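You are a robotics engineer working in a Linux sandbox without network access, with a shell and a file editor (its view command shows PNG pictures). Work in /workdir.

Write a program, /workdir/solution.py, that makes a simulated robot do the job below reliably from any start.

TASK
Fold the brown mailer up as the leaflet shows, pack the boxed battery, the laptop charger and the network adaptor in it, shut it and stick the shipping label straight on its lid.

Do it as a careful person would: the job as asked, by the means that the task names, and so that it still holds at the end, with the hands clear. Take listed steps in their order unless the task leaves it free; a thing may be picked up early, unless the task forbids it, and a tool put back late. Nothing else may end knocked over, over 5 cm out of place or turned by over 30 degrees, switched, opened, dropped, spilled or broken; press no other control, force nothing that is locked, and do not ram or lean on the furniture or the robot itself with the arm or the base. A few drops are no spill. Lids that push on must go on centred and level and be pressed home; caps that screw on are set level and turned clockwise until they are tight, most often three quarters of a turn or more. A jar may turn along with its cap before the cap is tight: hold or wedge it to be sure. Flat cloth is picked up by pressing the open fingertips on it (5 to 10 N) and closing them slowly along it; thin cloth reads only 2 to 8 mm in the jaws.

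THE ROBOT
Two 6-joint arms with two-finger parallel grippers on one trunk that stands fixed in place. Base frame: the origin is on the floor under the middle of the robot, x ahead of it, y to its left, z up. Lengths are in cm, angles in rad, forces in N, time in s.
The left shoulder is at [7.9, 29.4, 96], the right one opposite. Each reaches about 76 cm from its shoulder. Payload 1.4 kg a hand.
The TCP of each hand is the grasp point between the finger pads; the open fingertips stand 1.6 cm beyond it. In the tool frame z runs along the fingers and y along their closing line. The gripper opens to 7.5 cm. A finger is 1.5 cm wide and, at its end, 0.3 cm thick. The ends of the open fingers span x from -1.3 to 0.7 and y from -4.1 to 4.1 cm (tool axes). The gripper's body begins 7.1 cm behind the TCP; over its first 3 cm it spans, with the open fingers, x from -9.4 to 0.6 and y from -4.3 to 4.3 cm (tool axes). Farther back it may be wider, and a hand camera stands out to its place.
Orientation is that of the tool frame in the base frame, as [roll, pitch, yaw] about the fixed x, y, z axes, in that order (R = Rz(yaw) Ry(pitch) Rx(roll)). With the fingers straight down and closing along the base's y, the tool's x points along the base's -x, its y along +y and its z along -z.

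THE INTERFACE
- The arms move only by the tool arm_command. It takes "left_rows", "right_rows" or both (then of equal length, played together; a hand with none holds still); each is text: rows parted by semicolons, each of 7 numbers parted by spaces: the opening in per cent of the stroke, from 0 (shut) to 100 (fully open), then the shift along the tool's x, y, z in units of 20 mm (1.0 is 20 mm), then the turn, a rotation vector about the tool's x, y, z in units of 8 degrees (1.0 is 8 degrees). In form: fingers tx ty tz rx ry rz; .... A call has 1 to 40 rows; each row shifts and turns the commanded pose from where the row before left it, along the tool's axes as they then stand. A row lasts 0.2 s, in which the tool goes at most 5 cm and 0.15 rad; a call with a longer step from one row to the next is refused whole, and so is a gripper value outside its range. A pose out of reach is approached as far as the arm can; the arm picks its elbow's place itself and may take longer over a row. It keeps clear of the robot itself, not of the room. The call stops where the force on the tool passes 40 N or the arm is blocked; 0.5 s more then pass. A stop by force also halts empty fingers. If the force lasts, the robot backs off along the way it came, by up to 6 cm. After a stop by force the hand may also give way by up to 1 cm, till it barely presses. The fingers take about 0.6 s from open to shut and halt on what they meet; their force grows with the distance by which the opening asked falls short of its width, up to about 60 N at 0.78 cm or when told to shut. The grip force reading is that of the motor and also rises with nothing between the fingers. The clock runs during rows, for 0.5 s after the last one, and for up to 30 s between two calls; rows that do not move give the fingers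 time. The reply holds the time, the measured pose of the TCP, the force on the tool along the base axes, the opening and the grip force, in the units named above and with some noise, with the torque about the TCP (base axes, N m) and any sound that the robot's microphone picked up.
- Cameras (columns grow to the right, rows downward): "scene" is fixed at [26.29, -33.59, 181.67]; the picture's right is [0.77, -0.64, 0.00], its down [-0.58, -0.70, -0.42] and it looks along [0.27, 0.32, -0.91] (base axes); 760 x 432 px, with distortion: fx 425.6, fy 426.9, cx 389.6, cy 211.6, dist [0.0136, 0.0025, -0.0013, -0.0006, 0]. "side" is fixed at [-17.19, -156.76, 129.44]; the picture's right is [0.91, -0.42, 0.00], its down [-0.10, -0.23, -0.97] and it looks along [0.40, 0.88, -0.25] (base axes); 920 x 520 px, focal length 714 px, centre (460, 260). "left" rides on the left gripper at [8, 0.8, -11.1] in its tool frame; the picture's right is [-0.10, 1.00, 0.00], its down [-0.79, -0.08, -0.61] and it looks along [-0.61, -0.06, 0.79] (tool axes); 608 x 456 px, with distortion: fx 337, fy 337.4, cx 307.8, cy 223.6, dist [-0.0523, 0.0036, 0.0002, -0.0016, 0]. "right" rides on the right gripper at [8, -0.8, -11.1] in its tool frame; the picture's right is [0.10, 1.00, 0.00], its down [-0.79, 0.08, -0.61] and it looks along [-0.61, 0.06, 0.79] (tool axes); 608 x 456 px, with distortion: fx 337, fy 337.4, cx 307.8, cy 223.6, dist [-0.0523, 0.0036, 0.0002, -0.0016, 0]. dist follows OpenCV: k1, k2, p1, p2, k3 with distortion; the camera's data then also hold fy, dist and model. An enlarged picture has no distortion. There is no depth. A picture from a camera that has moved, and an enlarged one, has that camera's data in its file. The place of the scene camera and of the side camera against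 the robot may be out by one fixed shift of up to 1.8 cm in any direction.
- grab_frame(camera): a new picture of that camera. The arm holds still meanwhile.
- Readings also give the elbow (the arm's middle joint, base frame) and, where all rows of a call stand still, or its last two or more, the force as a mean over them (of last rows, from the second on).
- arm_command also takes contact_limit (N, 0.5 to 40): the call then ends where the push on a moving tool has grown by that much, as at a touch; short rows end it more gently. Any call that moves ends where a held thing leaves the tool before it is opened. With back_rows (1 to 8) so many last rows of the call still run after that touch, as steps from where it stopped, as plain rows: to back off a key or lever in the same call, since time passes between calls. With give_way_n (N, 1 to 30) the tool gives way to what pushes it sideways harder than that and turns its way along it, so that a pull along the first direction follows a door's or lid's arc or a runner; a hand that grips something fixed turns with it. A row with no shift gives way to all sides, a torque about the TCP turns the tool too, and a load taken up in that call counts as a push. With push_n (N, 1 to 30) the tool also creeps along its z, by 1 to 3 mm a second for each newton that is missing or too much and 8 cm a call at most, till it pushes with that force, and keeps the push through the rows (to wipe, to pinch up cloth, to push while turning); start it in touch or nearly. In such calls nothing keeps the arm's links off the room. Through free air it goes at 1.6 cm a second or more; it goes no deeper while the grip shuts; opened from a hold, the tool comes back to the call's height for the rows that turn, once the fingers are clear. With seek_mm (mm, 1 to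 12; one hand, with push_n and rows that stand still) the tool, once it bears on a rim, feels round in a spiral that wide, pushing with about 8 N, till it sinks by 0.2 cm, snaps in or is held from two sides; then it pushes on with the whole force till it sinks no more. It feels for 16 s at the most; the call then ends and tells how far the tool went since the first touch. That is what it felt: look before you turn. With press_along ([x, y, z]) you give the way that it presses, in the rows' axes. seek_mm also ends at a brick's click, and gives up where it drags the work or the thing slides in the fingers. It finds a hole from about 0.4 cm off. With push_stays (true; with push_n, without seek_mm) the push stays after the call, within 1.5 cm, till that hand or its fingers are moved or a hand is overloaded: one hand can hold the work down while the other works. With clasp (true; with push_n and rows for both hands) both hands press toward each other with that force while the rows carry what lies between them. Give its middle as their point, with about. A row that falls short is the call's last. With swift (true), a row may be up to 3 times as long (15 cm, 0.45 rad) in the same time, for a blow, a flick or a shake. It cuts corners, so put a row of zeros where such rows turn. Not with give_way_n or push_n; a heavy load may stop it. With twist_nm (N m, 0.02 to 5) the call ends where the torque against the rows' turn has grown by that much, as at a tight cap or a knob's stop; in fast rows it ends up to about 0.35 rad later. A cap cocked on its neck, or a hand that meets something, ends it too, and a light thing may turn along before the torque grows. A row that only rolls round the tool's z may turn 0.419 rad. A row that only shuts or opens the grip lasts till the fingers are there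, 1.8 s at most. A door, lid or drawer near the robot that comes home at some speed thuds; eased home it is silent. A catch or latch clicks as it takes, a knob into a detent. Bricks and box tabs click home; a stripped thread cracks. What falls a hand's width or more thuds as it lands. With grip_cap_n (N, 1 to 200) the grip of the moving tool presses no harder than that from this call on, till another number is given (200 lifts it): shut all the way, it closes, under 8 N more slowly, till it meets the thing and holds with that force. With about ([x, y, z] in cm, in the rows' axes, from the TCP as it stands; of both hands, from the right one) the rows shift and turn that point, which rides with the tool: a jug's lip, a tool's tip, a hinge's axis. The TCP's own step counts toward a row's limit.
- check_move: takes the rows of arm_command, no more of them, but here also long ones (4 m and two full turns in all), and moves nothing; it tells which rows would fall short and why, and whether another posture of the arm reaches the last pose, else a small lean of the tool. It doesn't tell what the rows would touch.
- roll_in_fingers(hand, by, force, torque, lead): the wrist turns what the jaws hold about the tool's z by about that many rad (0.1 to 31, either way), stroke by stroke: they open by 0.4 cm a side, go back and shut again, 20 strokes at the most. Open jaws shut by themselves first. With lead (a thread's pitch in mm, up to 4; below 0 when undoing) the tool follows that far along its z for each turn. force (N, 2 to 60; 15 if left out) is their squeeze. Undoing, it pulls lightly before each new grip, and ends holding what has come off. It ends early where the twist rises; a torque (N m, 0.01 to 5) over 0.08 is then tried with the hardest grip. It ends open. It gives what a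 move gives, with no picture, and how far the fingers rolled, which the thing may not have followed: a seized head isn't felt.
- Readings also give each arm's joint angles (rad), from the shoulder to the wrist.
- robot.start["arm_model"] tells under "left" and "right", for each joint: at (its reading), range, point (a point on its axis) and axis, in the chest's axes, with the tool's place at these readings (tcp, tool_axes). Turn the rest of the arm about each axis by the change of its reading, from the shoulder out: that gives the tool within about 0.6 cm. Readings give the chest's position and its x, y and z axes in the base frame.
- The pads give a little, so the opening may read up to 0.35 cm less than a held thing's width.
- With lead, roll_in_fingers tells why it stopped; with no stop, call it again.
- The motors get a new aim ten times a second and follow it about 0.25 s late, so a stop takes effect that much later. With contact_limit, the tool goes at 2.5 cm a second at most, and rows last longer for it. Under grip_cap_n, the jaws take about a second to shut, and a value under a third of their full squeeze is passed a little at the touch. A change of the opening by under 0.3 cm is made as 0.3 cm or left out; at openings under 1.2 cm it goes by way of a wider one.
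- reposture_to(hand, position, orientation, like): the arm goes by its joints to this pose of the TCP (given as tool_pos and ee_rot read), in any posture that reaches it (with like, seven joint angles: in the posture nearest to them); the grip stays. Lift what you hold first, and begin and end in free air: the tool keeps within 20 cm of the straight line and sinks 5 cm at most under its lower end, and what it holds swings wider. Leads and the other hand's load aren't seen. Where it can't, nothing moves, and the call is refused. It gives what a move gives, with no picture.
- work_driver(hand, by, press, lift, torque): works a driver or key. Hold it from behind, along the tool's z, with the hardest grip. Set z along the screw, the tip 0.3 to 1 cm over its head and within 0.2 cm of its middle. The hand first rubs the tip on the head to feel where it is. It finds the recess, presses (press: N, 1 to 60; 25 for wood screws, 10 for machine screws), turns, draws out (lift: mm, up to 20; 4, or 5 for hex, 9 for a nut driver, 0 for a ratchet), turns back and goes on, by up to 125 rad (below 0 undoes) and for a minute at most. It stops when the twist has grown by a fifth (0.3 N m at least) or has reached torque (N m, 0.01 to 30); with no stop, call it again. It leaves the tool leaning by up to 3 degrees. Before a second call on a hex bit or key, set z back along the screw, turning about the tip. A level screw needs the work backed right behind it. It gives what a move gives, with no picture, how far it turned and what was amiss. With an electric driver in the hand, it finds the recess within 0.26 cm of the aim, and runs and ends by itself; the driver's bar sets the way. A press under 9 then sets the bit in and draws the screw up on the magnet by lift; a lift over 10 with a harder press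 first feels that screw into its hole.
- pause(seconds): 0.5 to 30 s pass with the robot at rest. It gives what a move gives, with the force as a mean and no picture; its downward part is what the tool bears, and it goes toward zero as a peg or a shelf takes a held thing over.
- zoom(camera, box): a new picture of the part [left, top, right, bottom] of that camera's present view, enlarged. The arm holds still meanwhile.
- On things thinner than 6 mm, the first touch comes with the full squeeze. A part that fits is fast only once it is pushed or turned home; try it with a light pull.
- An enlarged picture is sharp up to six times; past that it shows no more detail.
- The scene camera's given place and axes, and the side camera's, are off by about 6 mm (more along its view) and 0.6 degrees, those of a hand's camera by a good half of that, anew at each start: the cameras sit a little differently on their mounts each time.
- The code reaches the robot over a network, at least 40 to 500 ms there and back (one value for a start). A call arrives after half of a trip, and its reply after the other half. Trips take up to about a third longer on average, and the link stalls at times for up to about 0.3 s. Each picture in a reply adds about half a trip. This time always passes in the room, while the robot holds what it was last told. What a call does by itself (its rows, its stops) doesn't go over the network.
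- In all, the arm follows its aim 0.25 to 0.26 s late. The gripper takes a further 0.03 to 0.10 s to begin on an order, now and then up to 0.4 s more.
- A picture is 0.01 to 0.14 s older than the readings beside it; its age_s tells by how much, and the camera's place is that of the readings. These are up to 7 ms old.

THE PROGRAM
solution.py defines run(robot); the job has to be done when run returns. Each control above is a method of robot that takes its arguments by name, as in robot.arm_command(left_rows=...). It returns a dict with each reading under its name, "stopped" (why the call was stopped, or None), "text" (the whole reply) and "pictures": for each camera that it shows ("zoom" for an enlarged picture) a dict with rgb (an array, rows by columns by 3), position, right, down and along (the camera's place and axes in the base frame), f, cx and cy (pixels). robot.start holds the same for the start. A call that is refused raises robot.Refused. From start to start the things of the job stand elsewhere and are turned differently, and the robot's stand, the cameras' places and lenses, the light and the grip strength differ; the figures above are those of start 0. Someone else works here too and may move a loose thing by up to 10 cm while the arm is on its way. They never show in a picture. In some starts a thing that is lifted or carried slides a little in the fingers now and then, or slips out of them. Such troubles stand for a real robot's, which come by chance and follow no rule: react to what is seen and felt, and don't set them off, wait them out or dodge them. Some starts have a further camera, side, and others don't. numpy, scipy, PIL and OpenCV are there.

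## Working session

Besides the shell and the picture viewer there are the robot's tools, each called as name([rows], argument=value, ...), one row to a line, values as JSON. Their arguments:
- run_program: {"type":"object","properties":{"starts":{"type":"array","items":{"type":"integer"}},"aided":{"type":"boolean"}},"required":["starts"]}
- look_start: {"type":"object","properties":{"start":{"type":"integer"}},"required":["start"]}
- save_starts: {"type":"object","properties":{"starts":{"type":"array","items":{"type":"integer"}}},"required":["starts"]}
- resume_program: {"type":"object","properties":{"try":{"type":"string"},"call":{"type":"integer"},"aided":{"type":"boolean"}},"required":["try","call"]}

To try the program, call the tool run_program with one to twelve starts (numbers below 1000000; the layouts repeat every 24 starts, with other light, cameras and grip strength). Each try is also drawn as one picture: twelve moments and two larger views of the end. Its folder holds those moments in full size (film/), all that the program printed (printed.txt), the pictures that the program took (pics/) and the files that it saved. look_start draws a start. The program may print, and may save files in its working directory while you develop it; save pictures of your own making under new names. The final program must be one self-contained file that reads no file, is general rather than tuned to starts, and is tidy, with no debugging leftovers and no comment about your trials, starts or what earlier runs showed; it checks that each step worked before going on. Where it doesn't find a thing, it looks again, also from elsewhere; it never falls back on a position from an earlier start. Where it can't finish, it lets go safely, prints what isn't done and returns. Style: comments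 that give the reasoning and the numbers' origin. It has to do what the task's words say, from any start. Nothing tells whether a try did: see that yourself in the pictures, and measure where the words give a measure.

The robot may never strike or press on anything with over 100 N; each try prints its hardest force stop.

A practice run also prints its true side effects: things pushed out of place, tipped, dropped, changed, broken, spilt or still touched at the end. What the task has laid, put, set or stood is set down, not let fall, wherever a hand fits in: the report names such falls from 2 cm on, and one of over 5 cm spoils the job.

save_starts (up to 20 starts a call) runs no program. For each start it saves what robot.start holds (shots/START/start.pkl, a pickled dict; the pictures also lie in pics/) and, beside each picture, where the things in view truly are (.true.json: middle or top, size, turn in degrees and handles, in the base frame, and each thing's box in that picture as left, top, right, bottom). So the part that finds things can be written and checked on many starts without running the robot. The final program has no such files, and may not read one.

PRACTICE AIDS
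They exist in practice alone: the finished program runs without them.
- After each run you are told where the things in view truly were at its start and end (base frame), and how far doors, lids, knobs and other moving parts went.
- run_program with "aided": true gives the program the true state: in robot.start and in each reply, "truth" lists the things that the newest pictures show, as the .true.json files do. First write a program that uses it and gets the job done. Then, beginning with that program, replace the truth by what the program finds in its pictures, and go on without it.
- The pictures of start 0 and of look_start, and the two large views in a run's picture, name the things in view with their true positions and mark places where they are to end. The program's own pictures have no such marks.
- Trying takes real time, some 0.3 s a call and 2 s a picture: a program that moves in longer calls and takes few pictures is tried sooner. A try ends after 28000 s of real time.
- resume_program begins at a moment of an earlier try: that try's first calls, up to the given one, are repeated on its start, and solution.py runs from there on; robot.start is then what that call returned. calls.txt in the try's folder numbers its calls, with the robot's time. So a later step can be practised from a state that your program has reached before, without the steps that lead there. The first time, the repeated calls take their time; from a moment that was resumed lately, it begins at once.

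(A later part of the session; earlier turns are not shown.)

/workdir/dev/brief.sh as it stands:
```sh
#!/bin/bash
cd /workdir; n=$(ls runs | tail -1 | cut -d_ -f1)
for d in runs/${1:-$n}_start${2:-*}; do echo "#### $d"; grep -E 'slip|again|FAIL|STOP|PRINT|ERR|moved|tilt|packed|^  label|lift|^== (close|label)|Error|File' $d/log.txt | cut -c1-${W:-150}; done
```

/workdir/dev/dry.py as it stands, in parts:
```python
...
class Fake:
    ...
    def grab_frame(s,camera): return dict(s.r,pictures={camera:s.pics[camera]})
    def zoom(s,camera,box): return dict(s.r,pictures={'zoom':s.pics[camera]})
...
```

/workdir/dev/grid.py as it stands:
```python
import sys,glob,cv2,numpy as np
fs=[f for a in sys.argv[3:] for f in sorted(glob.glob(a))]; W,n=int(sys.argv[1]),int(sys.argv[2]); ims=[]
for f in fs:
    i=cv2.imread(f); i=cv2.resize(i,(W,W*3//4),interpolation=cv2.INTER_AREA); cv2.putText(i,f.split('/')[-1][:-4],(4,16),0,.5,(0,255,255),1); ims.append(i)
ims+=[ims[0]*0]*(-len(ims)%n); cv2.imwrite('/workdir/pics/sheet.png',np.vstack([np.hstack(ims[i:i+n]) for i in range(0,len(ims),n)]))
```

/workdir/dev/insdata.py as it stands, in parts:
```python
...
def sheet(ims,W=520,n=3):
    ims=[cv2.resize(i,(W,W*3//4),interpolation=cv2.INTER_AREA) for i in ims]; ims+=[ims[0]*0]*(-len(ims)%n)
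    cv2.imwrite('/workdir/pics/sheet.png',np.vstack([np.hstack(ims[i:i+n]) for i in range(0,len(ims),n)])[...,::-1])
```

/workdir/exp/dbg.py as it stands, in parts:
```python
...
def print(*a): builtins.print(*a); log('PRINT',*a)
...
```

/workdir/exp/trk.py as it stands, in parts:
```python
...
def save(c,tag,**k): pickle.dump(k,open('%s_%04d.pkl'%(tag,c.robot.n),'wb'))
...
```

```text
truly, at the end (base frame, cm): brown mailer middle [38.8, 0.3, 74.1], turned -90.0 degrees; boxed battery middle [38.8, 0.2, 75.1], turned 90.0 degrees; brown mailer inside top [39.2, 0.3, 74.3], turned -90.0 degrees; laptop charger middle [38.7, 2.7, 77.1], turned -90.0 degrees; network adaptor middle [40.0, -4.5, 76.8], turned -179.0 degrees; shipping label middle [38.0, -1.1, 81.4], turned -88.0 degrees; brown mailer left wall top middle [38.7, 10.3, 81.4], turned to 90.7 degrees (shut 90.0, open 0.0); brown mailer right wall top middle [38.9, -9.8, 81.4], turned to 92.6 degrees (shut 90.0, open 0.0); brown mailer right front ear middle [36.1, -9.8, 77.7], turned to 89.4 degrees (shut 90.0, open 0.0); brown mailer left front ear middle [35.9, 10.3, 77.7], turned to 89.4 degrees (shut 90.0, open 0.0); brown mailer left outer wall middle [38.7, 10.6, 77.8], turned to 89.6 degrees (shut 90.0, open 0.0); brown mailer right outer wall middle [38.9, -10.1, 77.8], turned to 89.6 degrees (shut 90.0, open 0.0); brown mailer left inner wall middle [38.7, 9.9, 77.9], turned to 88.7 degrees (shut 90.0, open 0.0); brown mailer left lid wing middle [39.0, 9.5, 78.6], turned to 89.2 degrees (shut 90.0, open 0.0); brown mailer right inner wall middle [38.9, -9.4, 77.9], turned to 86.8 degrees (shut 90.0, open 0.0); brown mailer right lid wing middle [39.1, -9.0, 78.6], turned to 89.2 degrees (shut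 90.0, open 0.0)
truly, parts that move: brown mailer left front ear turns from 90 (shut) to 0 (open) degrees: -0 at the start, -6.7 to 156.7 on the way, 89.4 at the end; brown mailer left outer wall turns from 90 (shut) to 0 (open) degrees: -0 at the start, -0.1 to 90.4 on the way, 89.6 at the end; brown mailer left wall top turns from 90 (shut) to 0 (open) degrees: 0 at the start, -0.4 to 91.2 on the way, 90.7 at the end; brown mailer left inner wall turns from 90 (shut) to 0 (open) degrees: 0 at the start, 0 to 110.7 on the way, 88.7 at the end; brown mailer left back ear turns from 90 (shut) to 0 (open) degrees: 0 at the start, -29 to 166.1 on the way, 89.4 at the end; brown mailer front wall turns from 90 (shut) to 0 (open) degrees: -0 at the start, -0.1 to 139.7 on the way, 89.3 at the end; brown mailer back wall turns from 90 (shut) to 0 (open) degrees: -0 at the start, -0 to 148.8 on the way, 91 at the end; brown mailer left lid wing turns from 90 (shut) to 0 (open) degrees: 0 at the start, -0.5 to 125.8 on the way, 89.2 at the end

start 149: the program ran to its end; ended at 1704 s after 759 calls; force stops 0; side effects: none; picture: runs/175_start149/film.png
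truly, at the start (base frame, cm): brown mailer middle [43.8, 1.0, 74.1], turned -82.0 degrees; boxed battery middle [65.4, 29.9, 74.8], turned 63.0 degrees; brown mailer inside top [44.2, 1.1, 74.3], turned -82.0 degrees; laptop charger middle [49.7, 38.4, 75.1], turned 159.0 degrees; network adaptor middle [44.2, -38.0, 74.8], turned 30.0 degrees; shipping label middle [54.9, -39.8, 81.5], turned -96.0 degrees; brown mailer right front ear middle [37.2, -12.2, 74.1], turned to -0.0 degrees (shut 90.0, open 0.0); brown mailer front wall middle [35.4, -0.2, 74.1], turned to -0.0 degrees (shut 90.0, open 0.0); brown mailer right outer wall middle [45.8, -12.9, 74.1], turned to -0.0 degrees (shut 90.0, open 0.0); brown mailer right wall top middle [46.3, -16.8, 74.1], turned to 0.0 degrees (shut 90.0, open 0.0); brown mailer right inner wall middle [46.9, -20.7, 74.1], turned to 0.0 degrees (shut 90.0, open 0.0); brown mailer left inner wall middle [40.7, 22.7, 74.1], turned to 0.0 degrees (shut 90.0, open 0.0); brown mailer right back ear middle [53.8, -9.8, 74.1], turned to 0.0 degrees (shut 90.0, open 0.0); brown mailer left front ear middle [33.8, 11.8, 74.1], turned to -0.0 degrees (shut 90.0, open 0.0); brown mailer back wall middle [52.3, 2.2, 74.1], turned to -0.0 degrees (shut 90.0, open 0.0); brown mailer left wall top middle [41.3, 18.8, 74.1], turned to 0.0 degrees (shut 90.0, open 0.0)
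truly, at the end (base frame, cm): brown mailer middle [37.6, 0.1, 74.1], turned -90.0 degrees; boxed battery middle [37.6, 0.3, 75.1], turned -90.0 degrees; brown mailer inside top [38.0, 0.1, 74.3], turned -90.0 degrees; laptop charger middle [37.2, 2.7, 77.1], turned 90.0 degrees; network adaptor middle [38.3, -4.8, 76.8], turned 0.0 degrees; shipping label middle [36.8, -1.3, 81.4], turned -90.0 degrees; brown mailer left wall top middle [37.5, 10.1, 81.4], turned to 92.1 degrees (shut 90.0, open 0.0); brown mailer right wall top middle [37.6, -9.9, 81.5], turned to 80.9 degrees (shut 90.0, open 0.0); brown mailer left front ear middle [34.7, 10.1, 77.7], turned to 89.4 degrees (shut 90.0, open 0.0); brown mailer right front ear middle [34.9, -9.9, 77.7], turned to 89.4 degrees (shut 90.0, open 0.0); brown mailer left outer wall middle [37.5, 10.5, 77.8], turned to 89.6 degrees (shut 90.0, open 0.0); brown mailer right outer wall middle [37.6, -10.2, 77.8], turned to 89.7 degrees (shut 90.0, open 0.0); brown mailer left inner wall middle [37.5, 9.7, 77.9], turned to 87.3 degrees (shut 90.0, open 0.0); brown mailer left lid wing middle [37.8, 9.3, 78.6], turned to 89.2 degrees (shut 90.0, open 0.0); brown mailer right inner wall middle [37.6, -9.5, 78.0], turned to 98.5 degrees (shut 90.0, open 0.0); brown mailer right lid wing middle [37.9, -9.1, 78.6], turned to 89.2 degrees (shut 90.0, open 0.0)
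truly, parts that move: brown mailer right front ear turns from 90 (shut) to 0 (open) degrees: -0 at the start, -6.7 to 160.1 on the way, 89.4 at the end; brown mailer front wall turns from 90 (shut) to 0 (open) degrees: -0 at the start, -0 to 139.7 on the way, 89.3 at the end; brown mailer right outer wall turns from 90 (shut) to 0 (open) degrees: -0 at the start, -0 to 90.4 on the way, 89.7 at the end; brown mailer right wall top turns from 90 (shut) to 0 (open) degrees: 0 at the start, 0 to 91.3 on the way, 80.9 at the end; brown mailer right inner wall turns from 90 (shut) to 0 (open) degrees: 0 at the start, 0 to 109.9 on the way, 98.5 at the end; brown mailer left inner wall turns from 90 (shut) to 0 (open) degrees: 0 at the start, 0 to 111.2 on the way, 87.3 at the end; brown mailer right back ear turns from 90 (shut) to 0 (open) degrees: 0 at the start, -28.5 to 167.7 on the way, 89.4 at the end; brown mailer left front ear turns from 90 (shut) to 0 (open) degrees: -0 at the start, -6.7 to 148.4 on the way, 89.4 at the end
Still to do: pack the battery.
Still to do: pack the battery.

start 153: the program ran to its end; ended at 1741 s after 819 calls; force stops 0; side effects: none; picture: runs/175_start153/film.png
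truly, at the start (base frame, cm): brown mailer middle [45.6, 6.7, 74.1], turned -110.0 degrees; boxed battery middle [54.6, 42.4, 74.8], turned 57.0 degrees; brown mailer inside top [46.0, 6.5, 74.3], turned -110.0 degrees; laptop charger middle [35.1, 46.7, 75.1], turned -83.0 degrees; network adaptor middle [49.6, -25.4, 74.8], turned 17.0 degrees; shipping label middle [53.8, -37.1, 81.5], turned -91.0 degrees; brown mailer right front ear middle [33.6, -1.9, 74.1], turned to -0.0 degrees (shut 90.0, open 0.0); brown mailer right wall top middle [39.5, -10.2, 74.1], turned to 0.0 degrees (shut 90.0, open 0.0); brown mailer left front ear middle [41.9, 21.0, 74.1], turned to -0.0 degrees (shut 90.0, open 0.0); brown mailer right inner wall middle [38.1, -13.9, 74.1], turned to 0.0 degrees (shut 90.0, open 0.0); brown mailer right outer wall middle [40.8, -6.5, 74.1], turned to -0.0 degrees (shut 90.0, open 0.0); brown mailer front wall middle [37.6, 9.6, 74.1], turned to -0.0 degrees (shut 90.0, open 0.0); brown mailer left outer wall middle [50.5, 19.8, 74.1], turned to -0.0 degrees (shut 90.0, open 0.0); brown mailer right back ear middle [49.4, -7.6, 74.1], turned to 0.0 degrees (shut 90.0, open 0.0); brown mailer left wall top middle [51.8, 23.6, 74.1], turned to 0.0 degrees (shut 90.0, open 0.0); brown mailer left inner wall middle [53.2, 27.2, 74.1], turned to 0.0 degrees (shut 90.0, open 0.0)
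truly, at the end (base frame, cm): brown mailer middle [38.4, 0.8, 74.1], turned -87.0 degrees; boxed battery middle [38.5, 0.8, 75.1], turned -87.0 degrees; brown mailer inside top [38.8, 0.8, 74.3], turned -87.0 degrees; laptop charger middle [38.2, 3.4, 77.1], turned 93.0 degrees; network adaptor middle [39.2, -4.4, 76.8], turned 3.0 degrees; shipping label middle [37.6, -0.8, 81.4], turned -87.0 degrees; brown mailer left wall top middle [38.0, 10.8, 81.4], turned to 90.6 degrees (shut 90.0, open 0.0); brown mailer right wall top middle [38.9, -9.3, 81.5], turned to 89.4 degrees (shut 90.0, open 0.0); brown mailer left front ear middle [35.2, 10.6, 77.7], turned to 89.4 degrees (shut 90.0, open 0.0); brown mailer left outer wall middle [38.0, 11.1, 77.8], turned to 89.6 degrees (shut 90.0, open 0.0); brown mailer right front ear middle [36.1, -9.4, 77.7], turned to 89.4 degrees (shut 90.0, open 0.0); brown mailer left inner wall middle [38.0, 10.4, 77.9], turned to 88.9 degrees (shut 90.0, open 0.0); brown mailer left lid wing middle [38.3, 10.0, 78.6], turned to 89.2 degrees (shut 90.0, open 0.0); brown mailer right outer wall middle [38.9, -9.6, 77.8], turned to 89.6 degrees (shut 90.0, open 0.0); brown mailer left back ear middle [40.7, 10.9, 77.6], turned to 89.4 degrees (shut 90.0, open 0.0); brown mailer right inner wall middle [38.9, -8.9, 77.9], turned to 90.0 degrees (shut 90.0, open 0.0)
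truly, parts that move: brown mailer right front ear turns from 90 (shut) to 0 (open) degrees: -0 at the start, -6.4 to 159.9 on the way, 89.4 at the end; brown mailer right wall top turns from 90 (shut) to 0 (open) degrees: 0 at the start, 0 to 91.5 on the way, 89.4 at the end; brown mailer left front ear turns from 90 (shut) to 0 (open) degrees: -0 at the start, -6.4 to 146.3 on the way, 89.4 at the end; brown mailer right inner wall turns from 90 (shut) to 0 (open) degrees: 0 at the start, 0 to 111.2 on the way, 90 at the end; brown mailer right outer wall turns from 90 (shut) to 0 (open) degrees: -0 at the start, -0 to 90.3 on the way, 89.6 at the end; brown mailer front wall turns from 90 (shut) to 0 (open) degrees: -0 at the start, -0 to 139.2 on the way, 89.3 at the end; brown mailer left outer wall turns from 90 (shut) to 0 (open) degrees: -0 at the start, -0 to 90.3 on the way, 89.6 at the end; brown mailer right back ear turns from 90 (shut) to 0 (open) degrees: 0 at the start, -31 to 156.2 on the way, 89.4 at the end

start 164: the program ran to its end; ended at 1619 s after 730 calls; force stops 0; side effects: none; picture: runs/175_start164/film.png
truly, at the start (base frame, cm): brown mailer middle [36.9, -7.4, 74.1], turned -110.0 degrees; boxed battery middle [37.4, 27.7, 74.8], turned -160.0 degrees; brown mailer inside top [37.3, -7.6, 74.3], turned -110.0 degrees; laptop charger middle [54.7, 22.6, 75.1], turned 133.0 degrees; network adaptor middle [35.6, -50.8, 74.8], turned -155.0 degrees; shipping label middle [56.0, -42.2, 81.5], turned -63.0 degrees; brown mailer right wall top middle [30.7, -24.3, 74.1], turned to 0.0 degrees (shut 90.0, open 0.0); brown mailer right outer wall middle [32.0, -20.5, 74.1], turned to -0.0 degrees (shut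 90.0, open 0.0); brown mailer right inner wall middle [29.3, -27.9, 74.1], turned to 0.0 degrees (shut 90.0, open 0.0); brown mailer right back ear middle [40.6, -21.7, 74.1], turned to 0.0 degrees (shut 90.0, open 0.0); brown mailer right front ear middle [24.8, -15.9, 74.1], turned to -0.0 degrees (shut 90.0, open 0.0); brown mailer left front ear middle [33.3, 6.9, 74.1], turned to -0.0 degrees (shut 90.0, open 0.0); brown mailer front wall middle [28.9, -4.4, 74.1], turned to -0.0 degrees (shut 90.0, open 0.0); brown mailer right lid wing middle [48.5, -24.4, 74.1], turned to 0.0 degrees (shut 90.0, open 0.0); brown mailer back wall middle [45.0, -10.4, 74.1], turned to -0.0 degrees (shut 90.0, open 0.0); brown mailer left outer wall middle [41.8, 5.7, 74.1], turned to -0.0 degrees (shut 90.0, open 0.0)
truly, at the end (base frame, cm): brown mailer middle [36.2, 0.2, 74.1], turned -87.0 degrees; boxed battery middle [36.1, 0.6, 75.1], turned 93.0 degrees; brown mailer inside top [36.6, 0.2, 74.3], turned -87.0 degrees; laptop charger middle [36.2, 2.8, 77.1], turned 92.0 degrees; network adaptor middle [35.7, -4.8, 76.8], turned -177.0 degrees; shipping label middle [35.4, -1.3, 81.4], turned -87.0 degrees; brown mailer left wall top middle [35.7, 10.2, 81.5], turned to 89.7 degrees (shut 90.0, open 0.0); brown mailer right wall top middle [36.7, -9.8, 81.5], turned to 81.2 degrees (shut 90.0, open 0.0); brown mailer right front ear middle [33.9, -10.0, 77.7], turned to 89.4 degrees (shut 90.0, open 0.0); brown mailer left front ear middle [32.9, 10.0, 77.7], turned to 89.4 degrees (shut 90.0, open 0.0); brown mailer left outer wall middle [35.7, 10.5, 77.8], turned to 89.6 degrees (shut 90.0, open 0.0); brown mailer right outer wall middle [36.7, -10.2, 77.8], turned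 to 89.7 degrees (shut 90.0, open 0.0); brown mailer right inner wall middle [36.6, -9.5, 78.0], turned to 98.2 degrees (shut 90.0, open 0.0); brown mailer left lid wing middle [36.0, 9.4, 78.6], turned to 89.2 degrees (shut 90.0, open 0.0); brown mailer left inner wall middle [35.7, 9.8, 77.9], turned to 89.7 degrees (shut 90.0, open 0.0); brown mailer right lid wing middle [36.9, -9.0, 78.6], turned to 89.2 degrees (shut 90.0, open 0.0)
truly, parts that move: brown mailer right wall top turns from 90 (shut) to 0 (open) degrees: 0 at the start, 0 to 89.5 on the way, 81.2 at the end; brown mailer right outer wall turns from 90 (shut) to 0 (open) degrees: -0 at the start, -0 to 90.3 on the way, 89.7 at the end; brown mailer right inner wall turns from 90 (shut) to 0 (open) degrees: 0 at the start, 0 to 101.4 on the way, 98.2 at the end; brown mailer right back ear turns from 90 (shut) to 0 (open) degrees: 0 at the start, -28.6 to 163.4 on the way, 89.4 at the end; brown mailer right front ear turns from 90 (shut) to 0 (open) degrees: -0 at the start, -9.4 to 156.5 on the way, 89.4 at the end; brown mailer left front ear turns from 90 (shut) to 0 (open) degrees: -0 at the start, -9.4 to 151.8 on the way, 89.4 at the end; brown mailer front wall turns from 90 (shut) to 0 (open) degrees: -0 at the start, -0.1 to 141 on the way, 89.3 at the end; brown mailer right lid wing turns from 90 (shut) to 0 (open) degrees: 0 at the start, -0.2 to 127.1 on the way, 89.2 at the end
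Still to do: pack the battery.
```

```bash
cd /workdir; W=150 dev/brief.sh 175 | grep -v "slipped" | cut -c1-150; echo; sed -n '/== ready/,$p' runs/175_start137/log.txt | cut -c1-170 | head -150
```

```text
#### runs/175_start131
  see 72 moved 1.1 -0.5 -3.7 
  see 88 moved 1.2 -2.6 13.2 
  see 404 moved -1.2 -0.3 -0.7 b78 ro44
   again stopped in row 3 (left hand): the held thing left the tool; the commanded pose is now the measured one
   again a row fell short
  see 517 moved 1.3 -0.7 -0.8 b77 lo43
  see 550 moved 1.3 0.3 -0.2 
   again the battery has been moved
PRINT Still to do: pack the battery.
PRINT Still to do: pack the adaptor.
  packed b [-0.3  0.2  1.1] y0 t0 c [-2.9  0.1  3.1] y-1 t0 a [5.1 0.8 2.8] y-90 t0
  see 828 ERR -0.6 0.3 -0.8 fl85/77 rw70
== close n901 t1882 p185 cpu92 36.8 3.1 -90 
     lift 8 6 -1.9
  label [ 1.5 -0.7  7.4] 1.0 3 [7.2 7.6]
== label n942 t1990 p192 cpu94 37.0 2.3 -91 
#### runs/175_start137
  see 144 moved -3.7 -6.2 -14.6 
  see 157 moved -6.9 -10.5 -28.2 
  see 171 moved -6.3 -10.3 -27.6 
   STOP 178 stopped in row 5 (left hand): the force on the tool passed its limit at 40 N (the readings are from after the 
   again stopped in row 5 (left hand): the force on the tool passed its limit at 40 N (the readings are from after the stop); the commanded pose is no
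  see 214 moved -6.6 -10.3 -27.5 
  see 227 moved -7.0 -10.6 -27.4 
  see 240 moved -6.8 -10.3 -27.6 
  see 253 moved -6.4 -10.3 -27.2 
  see 267 moved -7.1 -10.7 -27.9 
  see 280 moved -7.2 -10.5 -27.8 
   STOP 286 stopped in row 10 (right hand): the force on the tool passed its limit at 40 N (the readings are from after th
   again stopped in row 10 (right hand): the force on the tool passed its limit at 40 N (the readings are from after the stop); the commanded pose is 
  see 309 moved 0.7 3.8 6.5 
   STOP 316 stopped in row 4 (left hand): the force on the tool passed its limit at 40 N (the readings are from after the 
   again stopped in row 4 (left hand): the force on the tool passed its limit at 40 N (the readings are from after the stop); the commanded pose is no
FAIL walls Trouble('could not make room for the hands')
#### runs/175_start138
   again the charger has been moved
  see 168 moved -2.4 0.1 -0.4 
  see 181 moved 1.2 0.4 1.3 
  see 531 moved -1.0 0.9 0.5 ERR -0.5 0.6 -0.3 b90 ro85
PRINT Still to do: pack the adaptor.
  packed b [0.4 0.4 1.1] y0 t0 c [-3.   0.4  3.1] y-1 t0 a [5.3 0.  2.8] y-90 t0
  see 670 moved -0.1 1.2 2.3 
  see 727 ERR -0.4 0.6 -1.2 fl95/78 rw66
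== close n799 t1899 p167 cpu89 36.8 0.3 -87 
     lift 8 6 -2.3
  label [ 1.4 -0.4  7.4] 2.0 3 [7.2 7.6]
== label n843 t2014 p174 cpu91 36.9 0.2 -87 
#### runs/175_start143
  see 104 moved -1.8 1.8 -2.1 
PRINT Still to do: fold in the right back ear.
  see 380 moved -1.1 -0.8 0.4 b79 ro42
  packed b [-0.1 -0.1  1.1] y-1 t0 c [-2.5 -0.1  3.1] y-1 t0 a [5.1 0.2 2.8] y89 t0
== close n773 t1724 p146 cpu76 35.6 1.1 -90 
     lift 8 6 -0.1
     lift 14 6 -0.5
     lift -6 6 -3.9
  see 801 ERR -0.3 -0.0 -3.6 
  see 814 ERR -0.2 -0.0 -3.7 
  label [ 1.  -0.4  7.4] 2.0 3 [7.2 7.6]
== label n816 t1834 p153 cpu79 35.5 0.9 -93 
#### runs/175_start144
   again stopped in row 4 (left hand): the held thing left the tool; the commanded pose is now the measured one
   STOP 74 stopped in row 1 (left hand): the force on the tool changed by as much as was asked; the commanded pose now li
  packed b [-0.2  0.2  1.1] y0 t0 c [-2.9  0.2  3.1] y0 t0 a [5.1 0.9 2.8] y-89 t0
  see 657 moved -0.2 1.3 0.6 
== close n784 t1862 p156 cpu77 38.5 -0.3 -89 
     lift 8 6 -2.2
  see 825 ERR 0.1 0.0 -2.0 
  label [ 1.1 -0.3  7.4] 0.0 3 [7.2 7.6]
== label n827 t1976 p163 cpu80 38.3 0.1 -91 
#### runs/175_start146
  see 113 moved -1.1 0.9 -2.5 
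  packed b [-0.   0.   1.1] y-1 t0 c [-2.5 -0.   3.1] y-1 t0 a [4.7 1.1 2.8] y-90 t0
  see 564 moved -0.3 1.6 1.1 
  see 567 moved -0.4 1.4 0.6 
== close n694 t1485 p129 cpu69 38.8 0.4 -89 
     lift 8 6 -3.5
  label [ 1.4 -0.8  7.4] 2.0 3 [7.2 7.6]
== label n736 t1591 p136 cpu72 38.9 0.4 -89 
#### runs/175_start149
PRINT Still to do: pack the battery.
PRINT Still to do: pack the battery.
  packed b [-0.2  0.1  1.1] y0 t0 c [-2.6 -0.2  3.1] y0 t0 a [4.9 0.8 2.8] y-90 t0
  see 586 moved -0.2 1.7 0.8 tilt 2 
== close n718 t1593 p148 cpu71 38.2 0.5 -90 
     lift 8 6 -3.7
  label [ 1.4 -0.8  7.4] 0.0 3 [7.2 7.6]
== label n759 t1704 p155 cpu74 38.5 0.4 -90 
#### runs/175_start153
   again the adaptor has been moved
  packed b [-0.   0.2  1.1] y1 t0 c [-2.6 -0.1  3.1] y0 t0 a [5.2 0.7 2.8] y-89 t0
  see 649 moved -0.4 1.9 1.7 tilt 2 
== close n777 t1632 p161 cpu77 37.6 0.7 -88 
     lift 8 6 -3.1
  see 817 ERR -0.2 0.2 -2.4 
  label [ 1.6 -0.9  7.4] 0.0 3 [7.2 7.6]
== label n819 t1741 p168 cpu80 37.6 0.3 -90 
#### runs/175_start155
  see 349 moved -1.1 -0.6 -0.3 b80 ro43
  see 398 moved 1.7 -0.5 1.1 b79 lo42
PRINT Still to do: pack the adaptor.
  packed b [-0.3  0.2  1.1] y0 t0 c [-2.7  0.   3.1] y0 t0 a [5.2 0.8 2.8] y-89 t0
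  see 617 moved -0.1 1.4 1.1 
== close n743 t1605 p141 cpu80 36.9 0.3 -91 
     lift 8 6 -2.1
  label [1.2 0.1 7.4] 1.0 2 [7.2 7.6]
== label n787 t1714 p148 cpu82 37.0 0.3 -91 
#### runs/175_start159
  see 158 moved 2.2 1.9 5.5 
  see 427 moved -1.7 0.5 0.2 
  packed b [-0.   0.1  1.1] y0 t0 c [-2.4  0.1  3.1] y0 t0 a [5.2 0.3 2.8] y-89 t0
== close n802 t1759 p167 cpu82 38.1 -3.2 -94 
     lift 8 6 -2.5
  label [ 1.5 -0.5  7.4] 1.0 3 [7.2 7.6]
== label n845 t1870 p174 cpu85 38.3 -3.1 -95 
#### runs/175_start161
  see 131 moved -0.2 1.3 -2.2 
   slip
  see 408 moved -1.1 -1.0 0.4 b78 ro42
  see 512 ERR -0.6 0.4 -0.7 b90 ro87
  see 531 ERR -0.6 0.4 0.1 b90 l-19
  packed b [-0.2  0.3  1.1] y1 t0 c [-2.8  0.2  3.1] y1 t0 a [5.1 0.2 2.8] y-89 t0
  see 639 moved -0.9 1.3 3.3 
  see 642 moved -0.9 1.2 2.9 
  see 645 moved -0.8 1.1 2.3 
  see 702 ERR -0.6 0.4 -0.1 fl85/78 rw70
== close n774 t1831 p149 cpu83 39.7 0.3 -87 
     lift 8 6 -2.9
  label [ 1.5 -0.6  7.4] 2.0 3 [7.2 7.6]
== label n816 t1946 p156 cpu86 40.1 0.3 -87 
#### runs/175_start164
  see 106 moved -0.7 0.9 2.0 
   again the battery has been moved
PRINT Still to do: pack the battery.
  packed b [-0.4  0.   1.1] y0 t0 c [-2.6  0.2  3.1] y0 t0 a [ 5.1 -0.7  2.8] y-90 t0
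== close n688 t1504 p128 cpu70 36.6 0.1 -88 
     lift 8 6 -2.2
  see 728 ERR -0.2 -0.1 -2.7 
  label [ 1.5 -0.9  7.4] 0.0 3 [7.2 7.6]
== label n730 t1619 p135 cpu73 36.6 0.0 -90 

== ready n61 t102 p22 cpu6 47.1 9.9 -132 
   place 47.1 9.9 -132 -> 42.0 5.0 -96
   aside adaptor 35.7 -16.6 51
   pick adaptor 1 est -0.2 -0.0 0.1 true -0.1 -0.2 0.6
    grip adaptor r [27.8  9.1  0.9] lag [ 0.2 -0.  -0.2] F [-0.  0. -2.] w2.55
   place 47.1 9.9 -132 -> 42.0 5.0 -96
   aside charger 41.3 37.7 156
   pick charger 1 est 0.5 0.0 0.1 true -0.1 0.4 0.1
    grip charger l [ 16.9 -23.1   0.7] lag [-0.2 -0.1 -0. ] F [ 0.  0. -1.] w4.38
   place 47.1 9.9 -132 -> 42.0 5.0 -96
   aside battery 57.4 40.7 101
   place 47.1 9.9 -132 -> 42.0 5.0 -96
   aside battery 52.8 40.0 94
   pick battery 1 est -0.1 0.1 0.1 true -0.4 0.2 0.2
    grip battery l [ 26.7 -16.1   0.4] lag [ 0.1 -0.   0.3] F [ 0.  0. -0.] w5.58
   place 47.1 9.9 -132 -> 42.0 5.0 -96
   slide 12 12 12.7 [array([-14.9,  -5.6]), array([14.9,  5.6])]
    down l [16.1 -6.8 -0.1] lag [-0.1  0.1  0.2] F [-0.  1. -5.] w0.00
    down r [16.2  6.5 -0.3] lag [-0.2  0.3  0.4] F [-0.  0. -5.] w0.00
      5 slipped 0.2 [ 0.2 -0.1 -0. ] [-0.3 -0.3 -0.1]
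      11 slipped -0.0 [-0.4 -0.3  0. ] [ 0.1 -0.2 -0. ]
  see 144 moved -3.7 -6.2 -14.6 
   place 36.3 9.4 -111 -> 42.0 5.0 -96
   slide 9 9 9.5 [array([-14.9,  -5.6]), array([14.9,  5.6])]
    down l [16.4 -6.8 -0.2] lag [-0.3  0.1  0.3] F [-1.  0. -4.] w0.00
    down r [16.3  6.5 -0.2] lag [-0.2  0.3  0.3] F [ 0.  0. -5.] w0.00
      4 slipped 0.4 [-0.7  0.8 -0.1] [-0.9  0.4 -0. ]
      8 slipped 0.4 [-1.8  0.6 -0.2] [-0.1  0.6  0. ]
  see 157 moved -6.9 -10.5 -28.2 
   place 32.3 13.0 -124 -> 42.0 5.0 -96
   slide 16 16 17.0 [array([-14.9,  -5.6]), array([14.9,  5.6])]
    down l [16.2 -6.8 -0.2] lag [-0.1  0.1  0.3] F [-0.  0. -4.] w0.00
    down r [16.6  6.7 -0.2] lag [-0.6  0.1  0.3] F [-0.  0. -5.] w0.00
      5 slipped 0.1 [-0.6  0.5 -0.1] [ 0.3  0.4 -0. ]
      10 slipped 0.3 [-0.7  0.6 -0.1] [-0.4  0.3 -0. ]
      15 slipped 0.3 [-1.4  0.7 -0.2] [ 0.1  0.6 -0. ]
  see 171 moved -6.3 -10.3 -27.6 
   place 32.4 12.4 -124 -> 42.0 5.0 -96
   slide 15 15 15.9 [array([-14.9,  -5.6]), array([14.9,  5.6])]
    down l [16.3 -6.9 -0.2] lag [-0.3  0.2  0.3] F [-0.  0. -4.] w0.00
    down r [16.5  6.7 -0.1] lag [-0.4  0.1  0.2] F [-0.  0. -5.] w0.00
   STOP 178 stopped in row 5 (left hand): the force on the tool passed its limit at 40 N (the readings are from after the 
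   again stopped in row 5 (left hand): the force on the tool passed its limit at 40 N (the readings are from after the stop); the commanded pose is now the measured one
  see 201 
   place 32.4 12.0 -123 -> 42.0 5.0 -96
   slide 15 15 15.9 [array([-14.9,  -5.6]), array([14.9,  5.6])]
    down l [16.3 -6.9 -0.2] lag [-0.3  0.2  0.3] F [-0.  0. -4.] w0.00
    down r [16.4  6.6 -0.2] lag [-0.4  0.2  0.3] F [ 0.  0. -5.] w0.00
      4 slipped 0.1 [-0.5  0.5 -0.1] [ 1.9  0.2 -0.1]
      9 slipped 0.4 [-1.1  0.6 -0.2] [-0.6  0.3 -0.1]
      14 slipped 0.4 [-1.4  0.5 -0.1] [0.1 0.5 0. ]
  see 214 moved -6.6 -10.3 -27.5 
   place 32.5 12.6 -123 -> 42.0 5.0 -96
   slide 15 15 15.9 [array([-14.9,  -5.6]), array([14.9,  5.6])]
    down l [16.  -7.  -0.2] lag [-0.   0.3  0.3] F [-0.  0. -4.] w0.00
    down r [16.2  6.6 -0.2] lag [-0.2  0.1  0.3] F [ 0. -0. -4.] w0.00
      4 slipped 0.0 [-0.1  0.2 -0.1] [ 0.9  0.1 -0.1]
      9 slipped 0.2 [-0.7  0.2 -0.1] [ 0.2  0.1 -0. ]
      14 slipped 0.3 [-1.2 -0.1 -0.1] [0.5 0.  0.1]
  see 227 moved -7.0 -10.6 -27.4 
   place 32.2 13.0 -123 -> 42.0 5.0 -96
   slide 16 16 17.0 [array([-14.9,  -5.6]), array([14.9,  5.6])]
    down l [16.3 -7.  -0.2] lag [-0.3  0.3  0.3] F [-0.  0. -4.] w0.00
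    down r [16.3  6.6 -0.2] lag [-0.3  0.1  0.3] F [-0.  0. -5.] w0.00
      5 slipped 0.3 [-0.4  0.7 -0. ] [-0.5  0.4 -0.1]
      10 slipped 0.4 [-0.7  0.7 -0.1] [-1.2  0.2 -0. ]
      15 slipped 0.4 [-1.3  0.2 -0.1] [0.1 0.2 0. ]
  see 240 moved -6.8 -10.3 -27.6 
   place 32.4 12.8 -124 -> 42.0 5.0 -96
   slide 15 15 15.9 [array([-14.9,  -5.6]), array([14.9,  5.6])]
    down l [16.1 -6.9 -0.2] lag [-0.1  0.2  0.3] F [-0.  0. -4.] w0.00
    down r [16.3  6.6 -0.2] lag [-0.2  0.1  0.3] F [ 0. -0. -5.] w0.00
      4 slipped 0.2 [-0.8  0.9 -0. ] [ 0.2  0.5 -0. ]
      9 slipped 0.2 [-1.   0.3 -0. ] [-0.1  0.2 -0. ]
      14 slipped 0.3 [-1.2  0.3 -0.1] [0.1 0.3 0.1]
  see 253 moved -6.4 -10.3 -27.2 
   place 32.4 12.5 -123 -> 42.0 5.0 -96
   slide 15 15 15.9 [array([-14.9,  -5.6]), array([14.9,  5.6])]
    down l [16.  -6.8 -0.2] lag [0.  0.1 0.3] F [-0.  0. -4.] w0.00
    down r [16.3  6.7 -0.2] lag [-0.2  0.   0.3] F [ 0. -0. -4.] w0.00
      4 slipped 0.1 [-0.1  0.2 -0.1] [ 1.   0.1 -0. ]
      9 slipped 0.4 [-0.7  0.5 -0.2] [-0.5  0.1 -0.1]
      14 slipped 0.4 [-1.3  0.2 -0.1] [0.1 0.2 0.1]
  see 267 moved -7.1 -10.7 -27.9 
   place 32.1 13.2 -124 -> 42.0 5.0 -96
   slide 16 16 17.0 [array([-14.9,  -5.6]), array([14.9,  5.6])]
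    down l [16.3 -7.  -0.2] lag [-0.2  0.3  0.3] F [-0.  0. -4.] w0.00
    down r [16.3  6.6 -0.2] lag [-0.3  0.1  0.3] F [ 0.  0. -5.] w0.00
      5 slipped 0.2 [-0.5  0.4 -0.2] [-0.5  0.3 -0.2]
      10 slipped 0.2 [-0.8  0.1 -0. ] [0. 0. 0.]
      15 slipped 0.4 [-1.5  0.1 -0.1] [-0.3 -0.  -0. ]
  see 280 moved -7.2 -10.5 -27.8 
   place 32.3 13.2 -124 -> 42.0 5.0 -96
   slide 16 16 17.0 [array([-14.9,  -5.6]), array([14.9,  5.6])]
    down l [16.2 -6.9 -0.2] lag [-0.2  0.2  0.3] F [-0. -0. -4.] w0.00
    down r [16.2  6.4 -0.2] lag [-0.1  0.3  0.3] F [ 0.  0. -5.] w0.00
   STOP 286 stopped in row 10 (right hand): the force on the tool passed its limit at 40 N (the readings are from after th
   again stopped in row 10 (right hand): the force on the tool passed its limit at 40 N (the readings are from after the stop); the commanded pose is now the measured one
  see 309 moved 0.7 3.8 6.5 
   place 35.1 10.5 -117 -> 42.0 5.0 -96
   slide 12 12 12.7 [array([-14.9,  -5.6]), array([14.9,  5.6])]
    down l [16.2 -6.9 -0.2] lag [-0.2  0.2  0.3] F [-0.  0. -4.] w0.00
    down r [16.3  6.5 -0.2] lag [-0.2  0.2  0.3] F [ 0.  0. -5.] w0.00
   STOP 316 stopped in row 4 (left hand): the force on the tool passed its limit at 40 N (the readings are from after the 
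   again stopped in row 4 (left hand): the force on the tool passed its limit at 40 N (the readings are from after the stop); the commanded pose is now the measured one
  see 339 
FAIL walls Trouble('could not make room for the hands')
```

View /workdir/runs/175_start137/film.png

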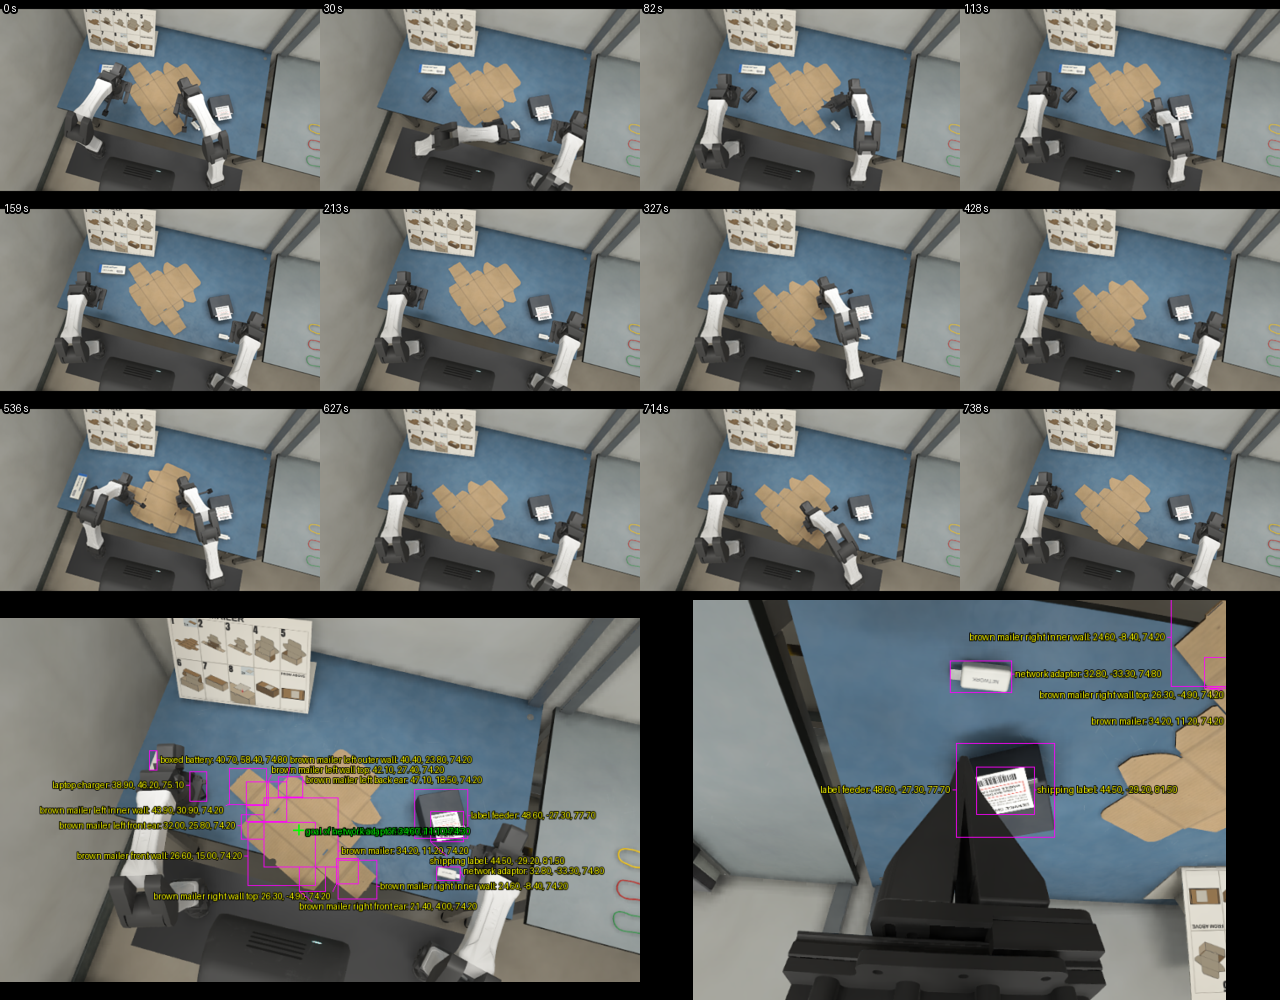

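```bash
cd /workdir; ls runs/175_start137/film; sed -n '1,/== ready/p' runs/175_start137/log.txt | cut -c1-170; sed -n '/== ready/,/== walls/p' runs/175_start161/log.txt | cut -c1-170 | grep -E "slide|down|slipped|see|place" | head -20
```

```text
00_0s.png
01_30s.png
02_82s.png
03_113s.png
04_159s.png
05_213s.png
06_327s.png
07_428s.png
08_536s.png
09_627s.png
10_714s.png
11_738s.png
  edge 26.0 b 0.4 -0.1 1.6; a -0.5 -0.1 -4.3; c 0.1 -0.5 -0.3; -0.1 0.2 2.0
== ready n61 t102 p22 cpu6 47.1 9.9 -132 
   place 46.8 9.5 -132 -> 42.0 5.0 -96
   place 46.8 9.5 -132 -> 42.0 5.0 -96
   place 46.8 9.5 -132 -> 42.0 5.0 -96
   place 46.8 9.5 -132 -> 42.0 5.0 -96
   place 46.8 9.5 -132 -> 42.0 5.0 -96
   slide 12 12 12.7 [array([-14.9,  -5.6]), array([14.9,  5.6])]
    down l [16.1 -7.1 -0.6] lag [-0.   0.4  0.7] F [-0.  0. -4.] w0.00
    down r [16.6  6.6 -0.3] lag [-0.5  0.1  0.4] F [-0. -0. -5.] w0.00
      5 slipped -0.3 [ 0.2 -0.1 -0.1] [-0.7  0.3 -0.1]
      11 slipped -0.2 [-1.5 -0.7 -0.1] [-0.3 -0.2 -0.1]
  see 131 moved -0.2 1.3 -2.2 
  see 180 f45 b19 l-1
  see 196 b84 l4 fl-0 lbe-17/-12 rbe-10
  see 211 f81
```

```bash
cd /workdir; python3 -c "
from PIL import Image
ims=[Image.open('runs/175_start137/film/'+n) for n in ('08_536s.png','06_327s.png')]
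print(ims[0].size)
W,H=ims[0].size
o=Image.new('RGB',(1500,700))
for i,im in enumerate(ims): o.paste(im.crop((int(W*.2),int(H*.22),int(W*.72),int(H*.85))).resize((750,int(750*.63*H/(.52*W))),Image.LANCZOS),(750*i,0))
o.save('pics/sheet.png')"; awk '$1>=224 && $1<=256' runs/175_start137/calls.txt | tr '\n' ';'
```

```text
(640, 400)
224 456.3 s arm_command;225 460.9 s arm_command;226 467.5 s arm_command;227 467.6 s zoom;228 474.5 s arm_command;229 482.3 s arm_command;230 483.5 s arm_command;231 484.5 s arm_command;232 485.5 s arm_command;233 486.9 s arm_command;234 489.6 s arm_command;235 491.6 s arm_command;236 493.6 s arm_command;237 496.4 s arm_command;238 501.0 s arm_command;239 507.7 s arm_command;240 507.8 s zoom;241 514.5 s arm_command;242 521.9 s arm_command;243 523.1 s arm_command;244 524.1 s arm_command;245 525.1 s arm_command;246 526.5 s arm_command;247 528.9 s arm_command;248 530.9 s arm_command;249 532.9 s arm_command;250 535.7 s arm_command;251 540.4 s arm_command;252 547.0 s arm_command;253 547.1 s zoom;254 553.9 s arm_command;255 561.3 s arm_command;256 562.5 s arm_command;
```

View /workdir/pics/sheet.png

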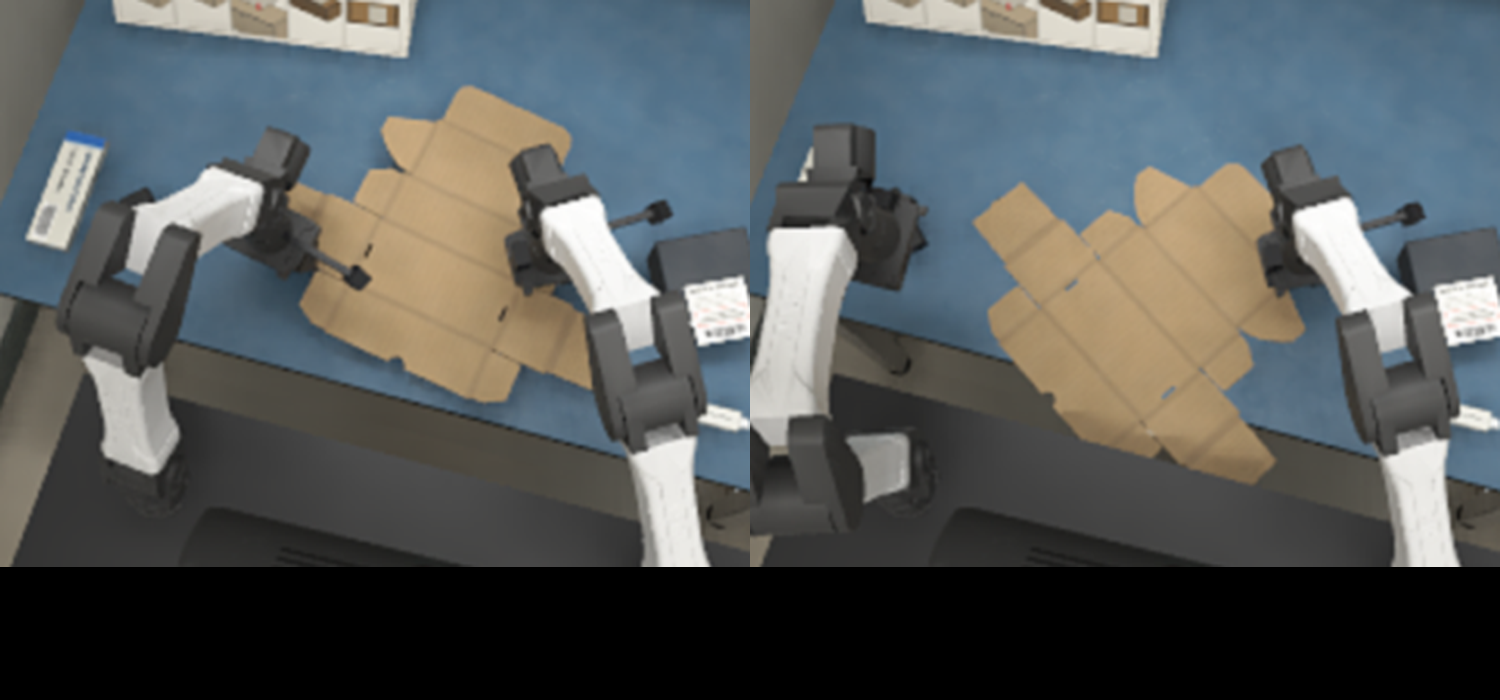

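```bash
cd /workdir; cat > solution.py <<'E'
def run(robot):
    print(robot.start["text"][:420])
    for t in robot.start.get("truth",[]): print(t["name"],t.get("centre"),t.get("tilt"),t.get("now"))
    robot.grab_frame(camera="left")
    robot.grab_frame(camera="right")
    r=robot.zoom(camera="scene",box=[200,120,480,340])
    for t in r.get("truth",[]):
        if t["name"] in ("brown mailer","brown mailer left front ear","brown mailer left outer wall"): print(t["name"],t.get("centre"),t.get("tilt"),t.get("yaw"),t.get("now"))
    try: robot.zoom(camera="side",box=[300,150,700,400])
    except Exception as e: print(e)
E
```

```text
(no output)
```

resume_program(try="175_start137", call=250, aided=true)

```text
start 137: the program ran to its end; ended at 536 s after 4 calls; force stops 1, the hardest at 40 N; side effects: sp box left front ear is still touched; sp box left side is still touched; picture: runs/176_start137/film.png
truly, at the start (base frame, cm): brown mailer middle [46.3, 11.0, 74.1], turned -131.0 degrees; boxed battery middle [56.3, 42.3, 74.8], turned -80.0 degrees; brown mailer inside top [46.6, 10.7, 74.3], turned -131.0 degrees; laptop charger middle [40.1, 38.3, 75.1], turned 157.0 degrees; network adaptor middle [35.0, -16.1, 74.8], turned -124.0 degrees; shipping label middle [44.5, -29.2, 81.5], turned -65.0 degrees; brown mailer right inner wall middle [32.0, -5.5, 74.1], turned to 0.0 degrees (shut 90.0, open 0.0); brown mailer right wall top middle [34.5, -2.6, 74.1], turned to 0.0 degrees (shut 90.0, open 0.0); brown mailer right outer wall middle [37.1, 0.4, 74.1], turned to -0.0 degrees (shut 90.0, open 0.0); brown mailer right back ear middle [44.7, -3.7, 74.1], turned to 0.0 degrees (shut 90.0, open 0.0); brown mailer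 front wall middle [39.9, 16.6, 74.1], turned to -0.0 degrees (shut 90.0, open 0.0); brown mailer right front ear middle [32.0, 7.3, 74.1], turned to -0.0 degrees (shut 90.0, open 0.0); brown mailer left front ear middle [48.0, 25.6, 74.1], turned to -0.0 degrees (shut 90.0, open 0.0); brown mailer right lid wing middle [51.2, -9.0, 74.1], turned to 0.0 degrees (shut 90.0, open 0.0); label feeder middle [48.6, -27.3, 77.7], turned -65.0 degrees; brown mailer left outer wall middle [55.5, 21.5, 74.1], turned to -0.0 degrees (shut 90.0, open 0.0)
truly, at the end (base frame, cm): brown mailer middle [40.3, 6.7, 76.9], turned -99.0 degrees; boxed battery middle [40.7, 58.4, 74.8], turned -179.0 degrees; brown mailer inside top [40.7, 6.6, 77.0], turned -99.0 degrees; laptop charger middle [38.9, 46.2, 75.1], turned -135.0 degrees; network adaptor middle [32.8, -33.3, 74.8], turned -89.0 degrees; shipping label middle [44.5, -29.2, 81.5], turned -65.0 degrees; brown mailer left front ear middle [34.0, 19.9, 78.8], turned to 1.1 degrees (shut 90.0, open 0.0); brown mailer left outer wall middle [42.6, 20.4, 78.3], turned to -0.1 degrees (shut 90.0, open 0.0); brown mailer left wall top middle [43.2, 24.3, 78.7], turned to 0.1 degrees (shut 90.0, open 0.0); brown mailer right back ear middle [46.6, -6.6, 75.1], turned to 0.1 degrees (shut 90.0, open 0.0); brown mailer left inner wall middle [43.8, 28.1, 79.1], turned to -0.0 degrees (shut 90.0, open 0.0); brown mailer right wall top middle [37.4, -11.0, 75.1], turned to 0.3 degrees (shut 90.0, open 0.0); brown mailer right outer wall middle [38.0, -7.1, 75.5], turned to 0.4 degrees (shut 90.0, open 0.0); brown mailer right lid wing middle [54.9, -7.6, 74.6], turned to 1.5 degrees (shut 90.0, open 0.0); brown mailer right inner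 wall middle [36.7, -14.8, 74.8], turned to 0.3 degrees (shut 90.0, open 0.0); brown mailer left back ear middle [50.5, 17.3, 77.6], turned to 0.8 degrees (shut 90.0, open 0.0)
truly, parts that move: brown mailer right inner wall turns from 90 (shut) to 0 (open) degrees: 0 at the start, 0 to 0.3 on the way, 0.3 at the end; brown mailer right wall top turns from 90 (shut) to 0 (open) degrees: 0 at the start, 0 to 0.3 on the way, 0.3 at the end; brown mailer right outer wall turns from 90 (shut) to 0 (open) degrees: -0 at the start, -0 to 0.5 on the way, 0.4 at the end; brown mailer right back ear turns from 90 (shut) to 0 (open) degrees: 0 at the start, 0 to 1.1 on the way, 0.1 at the end; brown mailer front wall turns from 90 (shut) to 0 (open) degrees: -0 at the start, -0 to 0.8 on the way, 0.6 at the end; brown mailer right front ear turns from 90 (shut) to 0 (open) degrees: -0 at the start, -0 to 1.3 on the way, 0.6 at the end; brown mailer left front ear turns from 90 (shut) to 0 (open) degrees: -0 at the start, -0.1 to 1.5 on the way, 1.1 at the end; brown mailer right lid wing turns from 90 (shut) to 0 (open) degrees: 0 at the start, 0 to 1.5 on the way, 1.5 at the end
clock: 535.7
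left_tool_pos: [37.33, 22.12, 80.18]
left_ee_rot: [3.084, -0.045, -1.801]
left_contact_force: [-0.1, 0.1, -3.5]
left_ft_torque: [0.04, -0.11, 0.01]
left_gripper_width: 0.0
left_grip_force: 0.1
left_joint angles: [0.093, 0.478, 0.0, 1.995, 0.733, 1.534, 1.431]
left_elbow: [20.1, 28.7, 119.4]
right_tool_pos: [46.17, -10.14, 80.34]
right_ee_rot: [-3.108, -0.009, -1.077]
right_contact_force: [0.0, 0.2, -0.9]
brown mailer [40.3, 6.7, 76.9] 7 None
boxed battery [40.7, 58.4, 74.8] 0 None
brown mailer inside None None None
laptop charger [38.9, 46.2, 75.1] 0 None
network adaptor [32.8, -33.3, 74.8] 0 None
shipping label [44.5, -29.2, 81.5] 0 None
brown mailer left front ear [34.0, 19.9, 78.8] None 1.1
brown mailer left outer wall [42.6, 20.4, 78.3] None -0.1
brown mailer left wall top [43.2, 24.3, 78.7] None 0.1
brown mailer right back ear [46.6, -6.6, 75.1] None 0.1
brown mailer left inner wall [43.8, 28.1, 79.1] None -0.0
brown mailer right wall top [37.4, -11.0, 75.1] None 0.3
brown mailer right outer wall [38.0, -7.1, 75.5] None 0.4
brown mailer right lid wing [54.9, -7.6, 74.6] None 1.5
brown mailer right inner wall [36.7, -14.8, 74.8] None 0.3
brown mailer left back ear [50.5, 17.3, 77.6] None 0.8
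brown mailer [40.3, 6.7, 76.9] 7 -99.0 None
brown mailer left front ear [34.0, 19.9, 78.8] None None 1.1
brown mailer left outer wall [42.6, 20.4, 78.3] None None -0.1
```

```bash
cd /workdir; cp old/solution_173.py solution.py; ls runs/176_start137/pics | tail -12; python3 dev/grid.py 750 2 $(ls runs/176_start137/pics/*.png | tail -4)
```

```text
295_left.json
295_left.png
296_right.json
296_right.png
297_zoom.json
297_zoom.png
298_zoom.json
298_zoom.png
```

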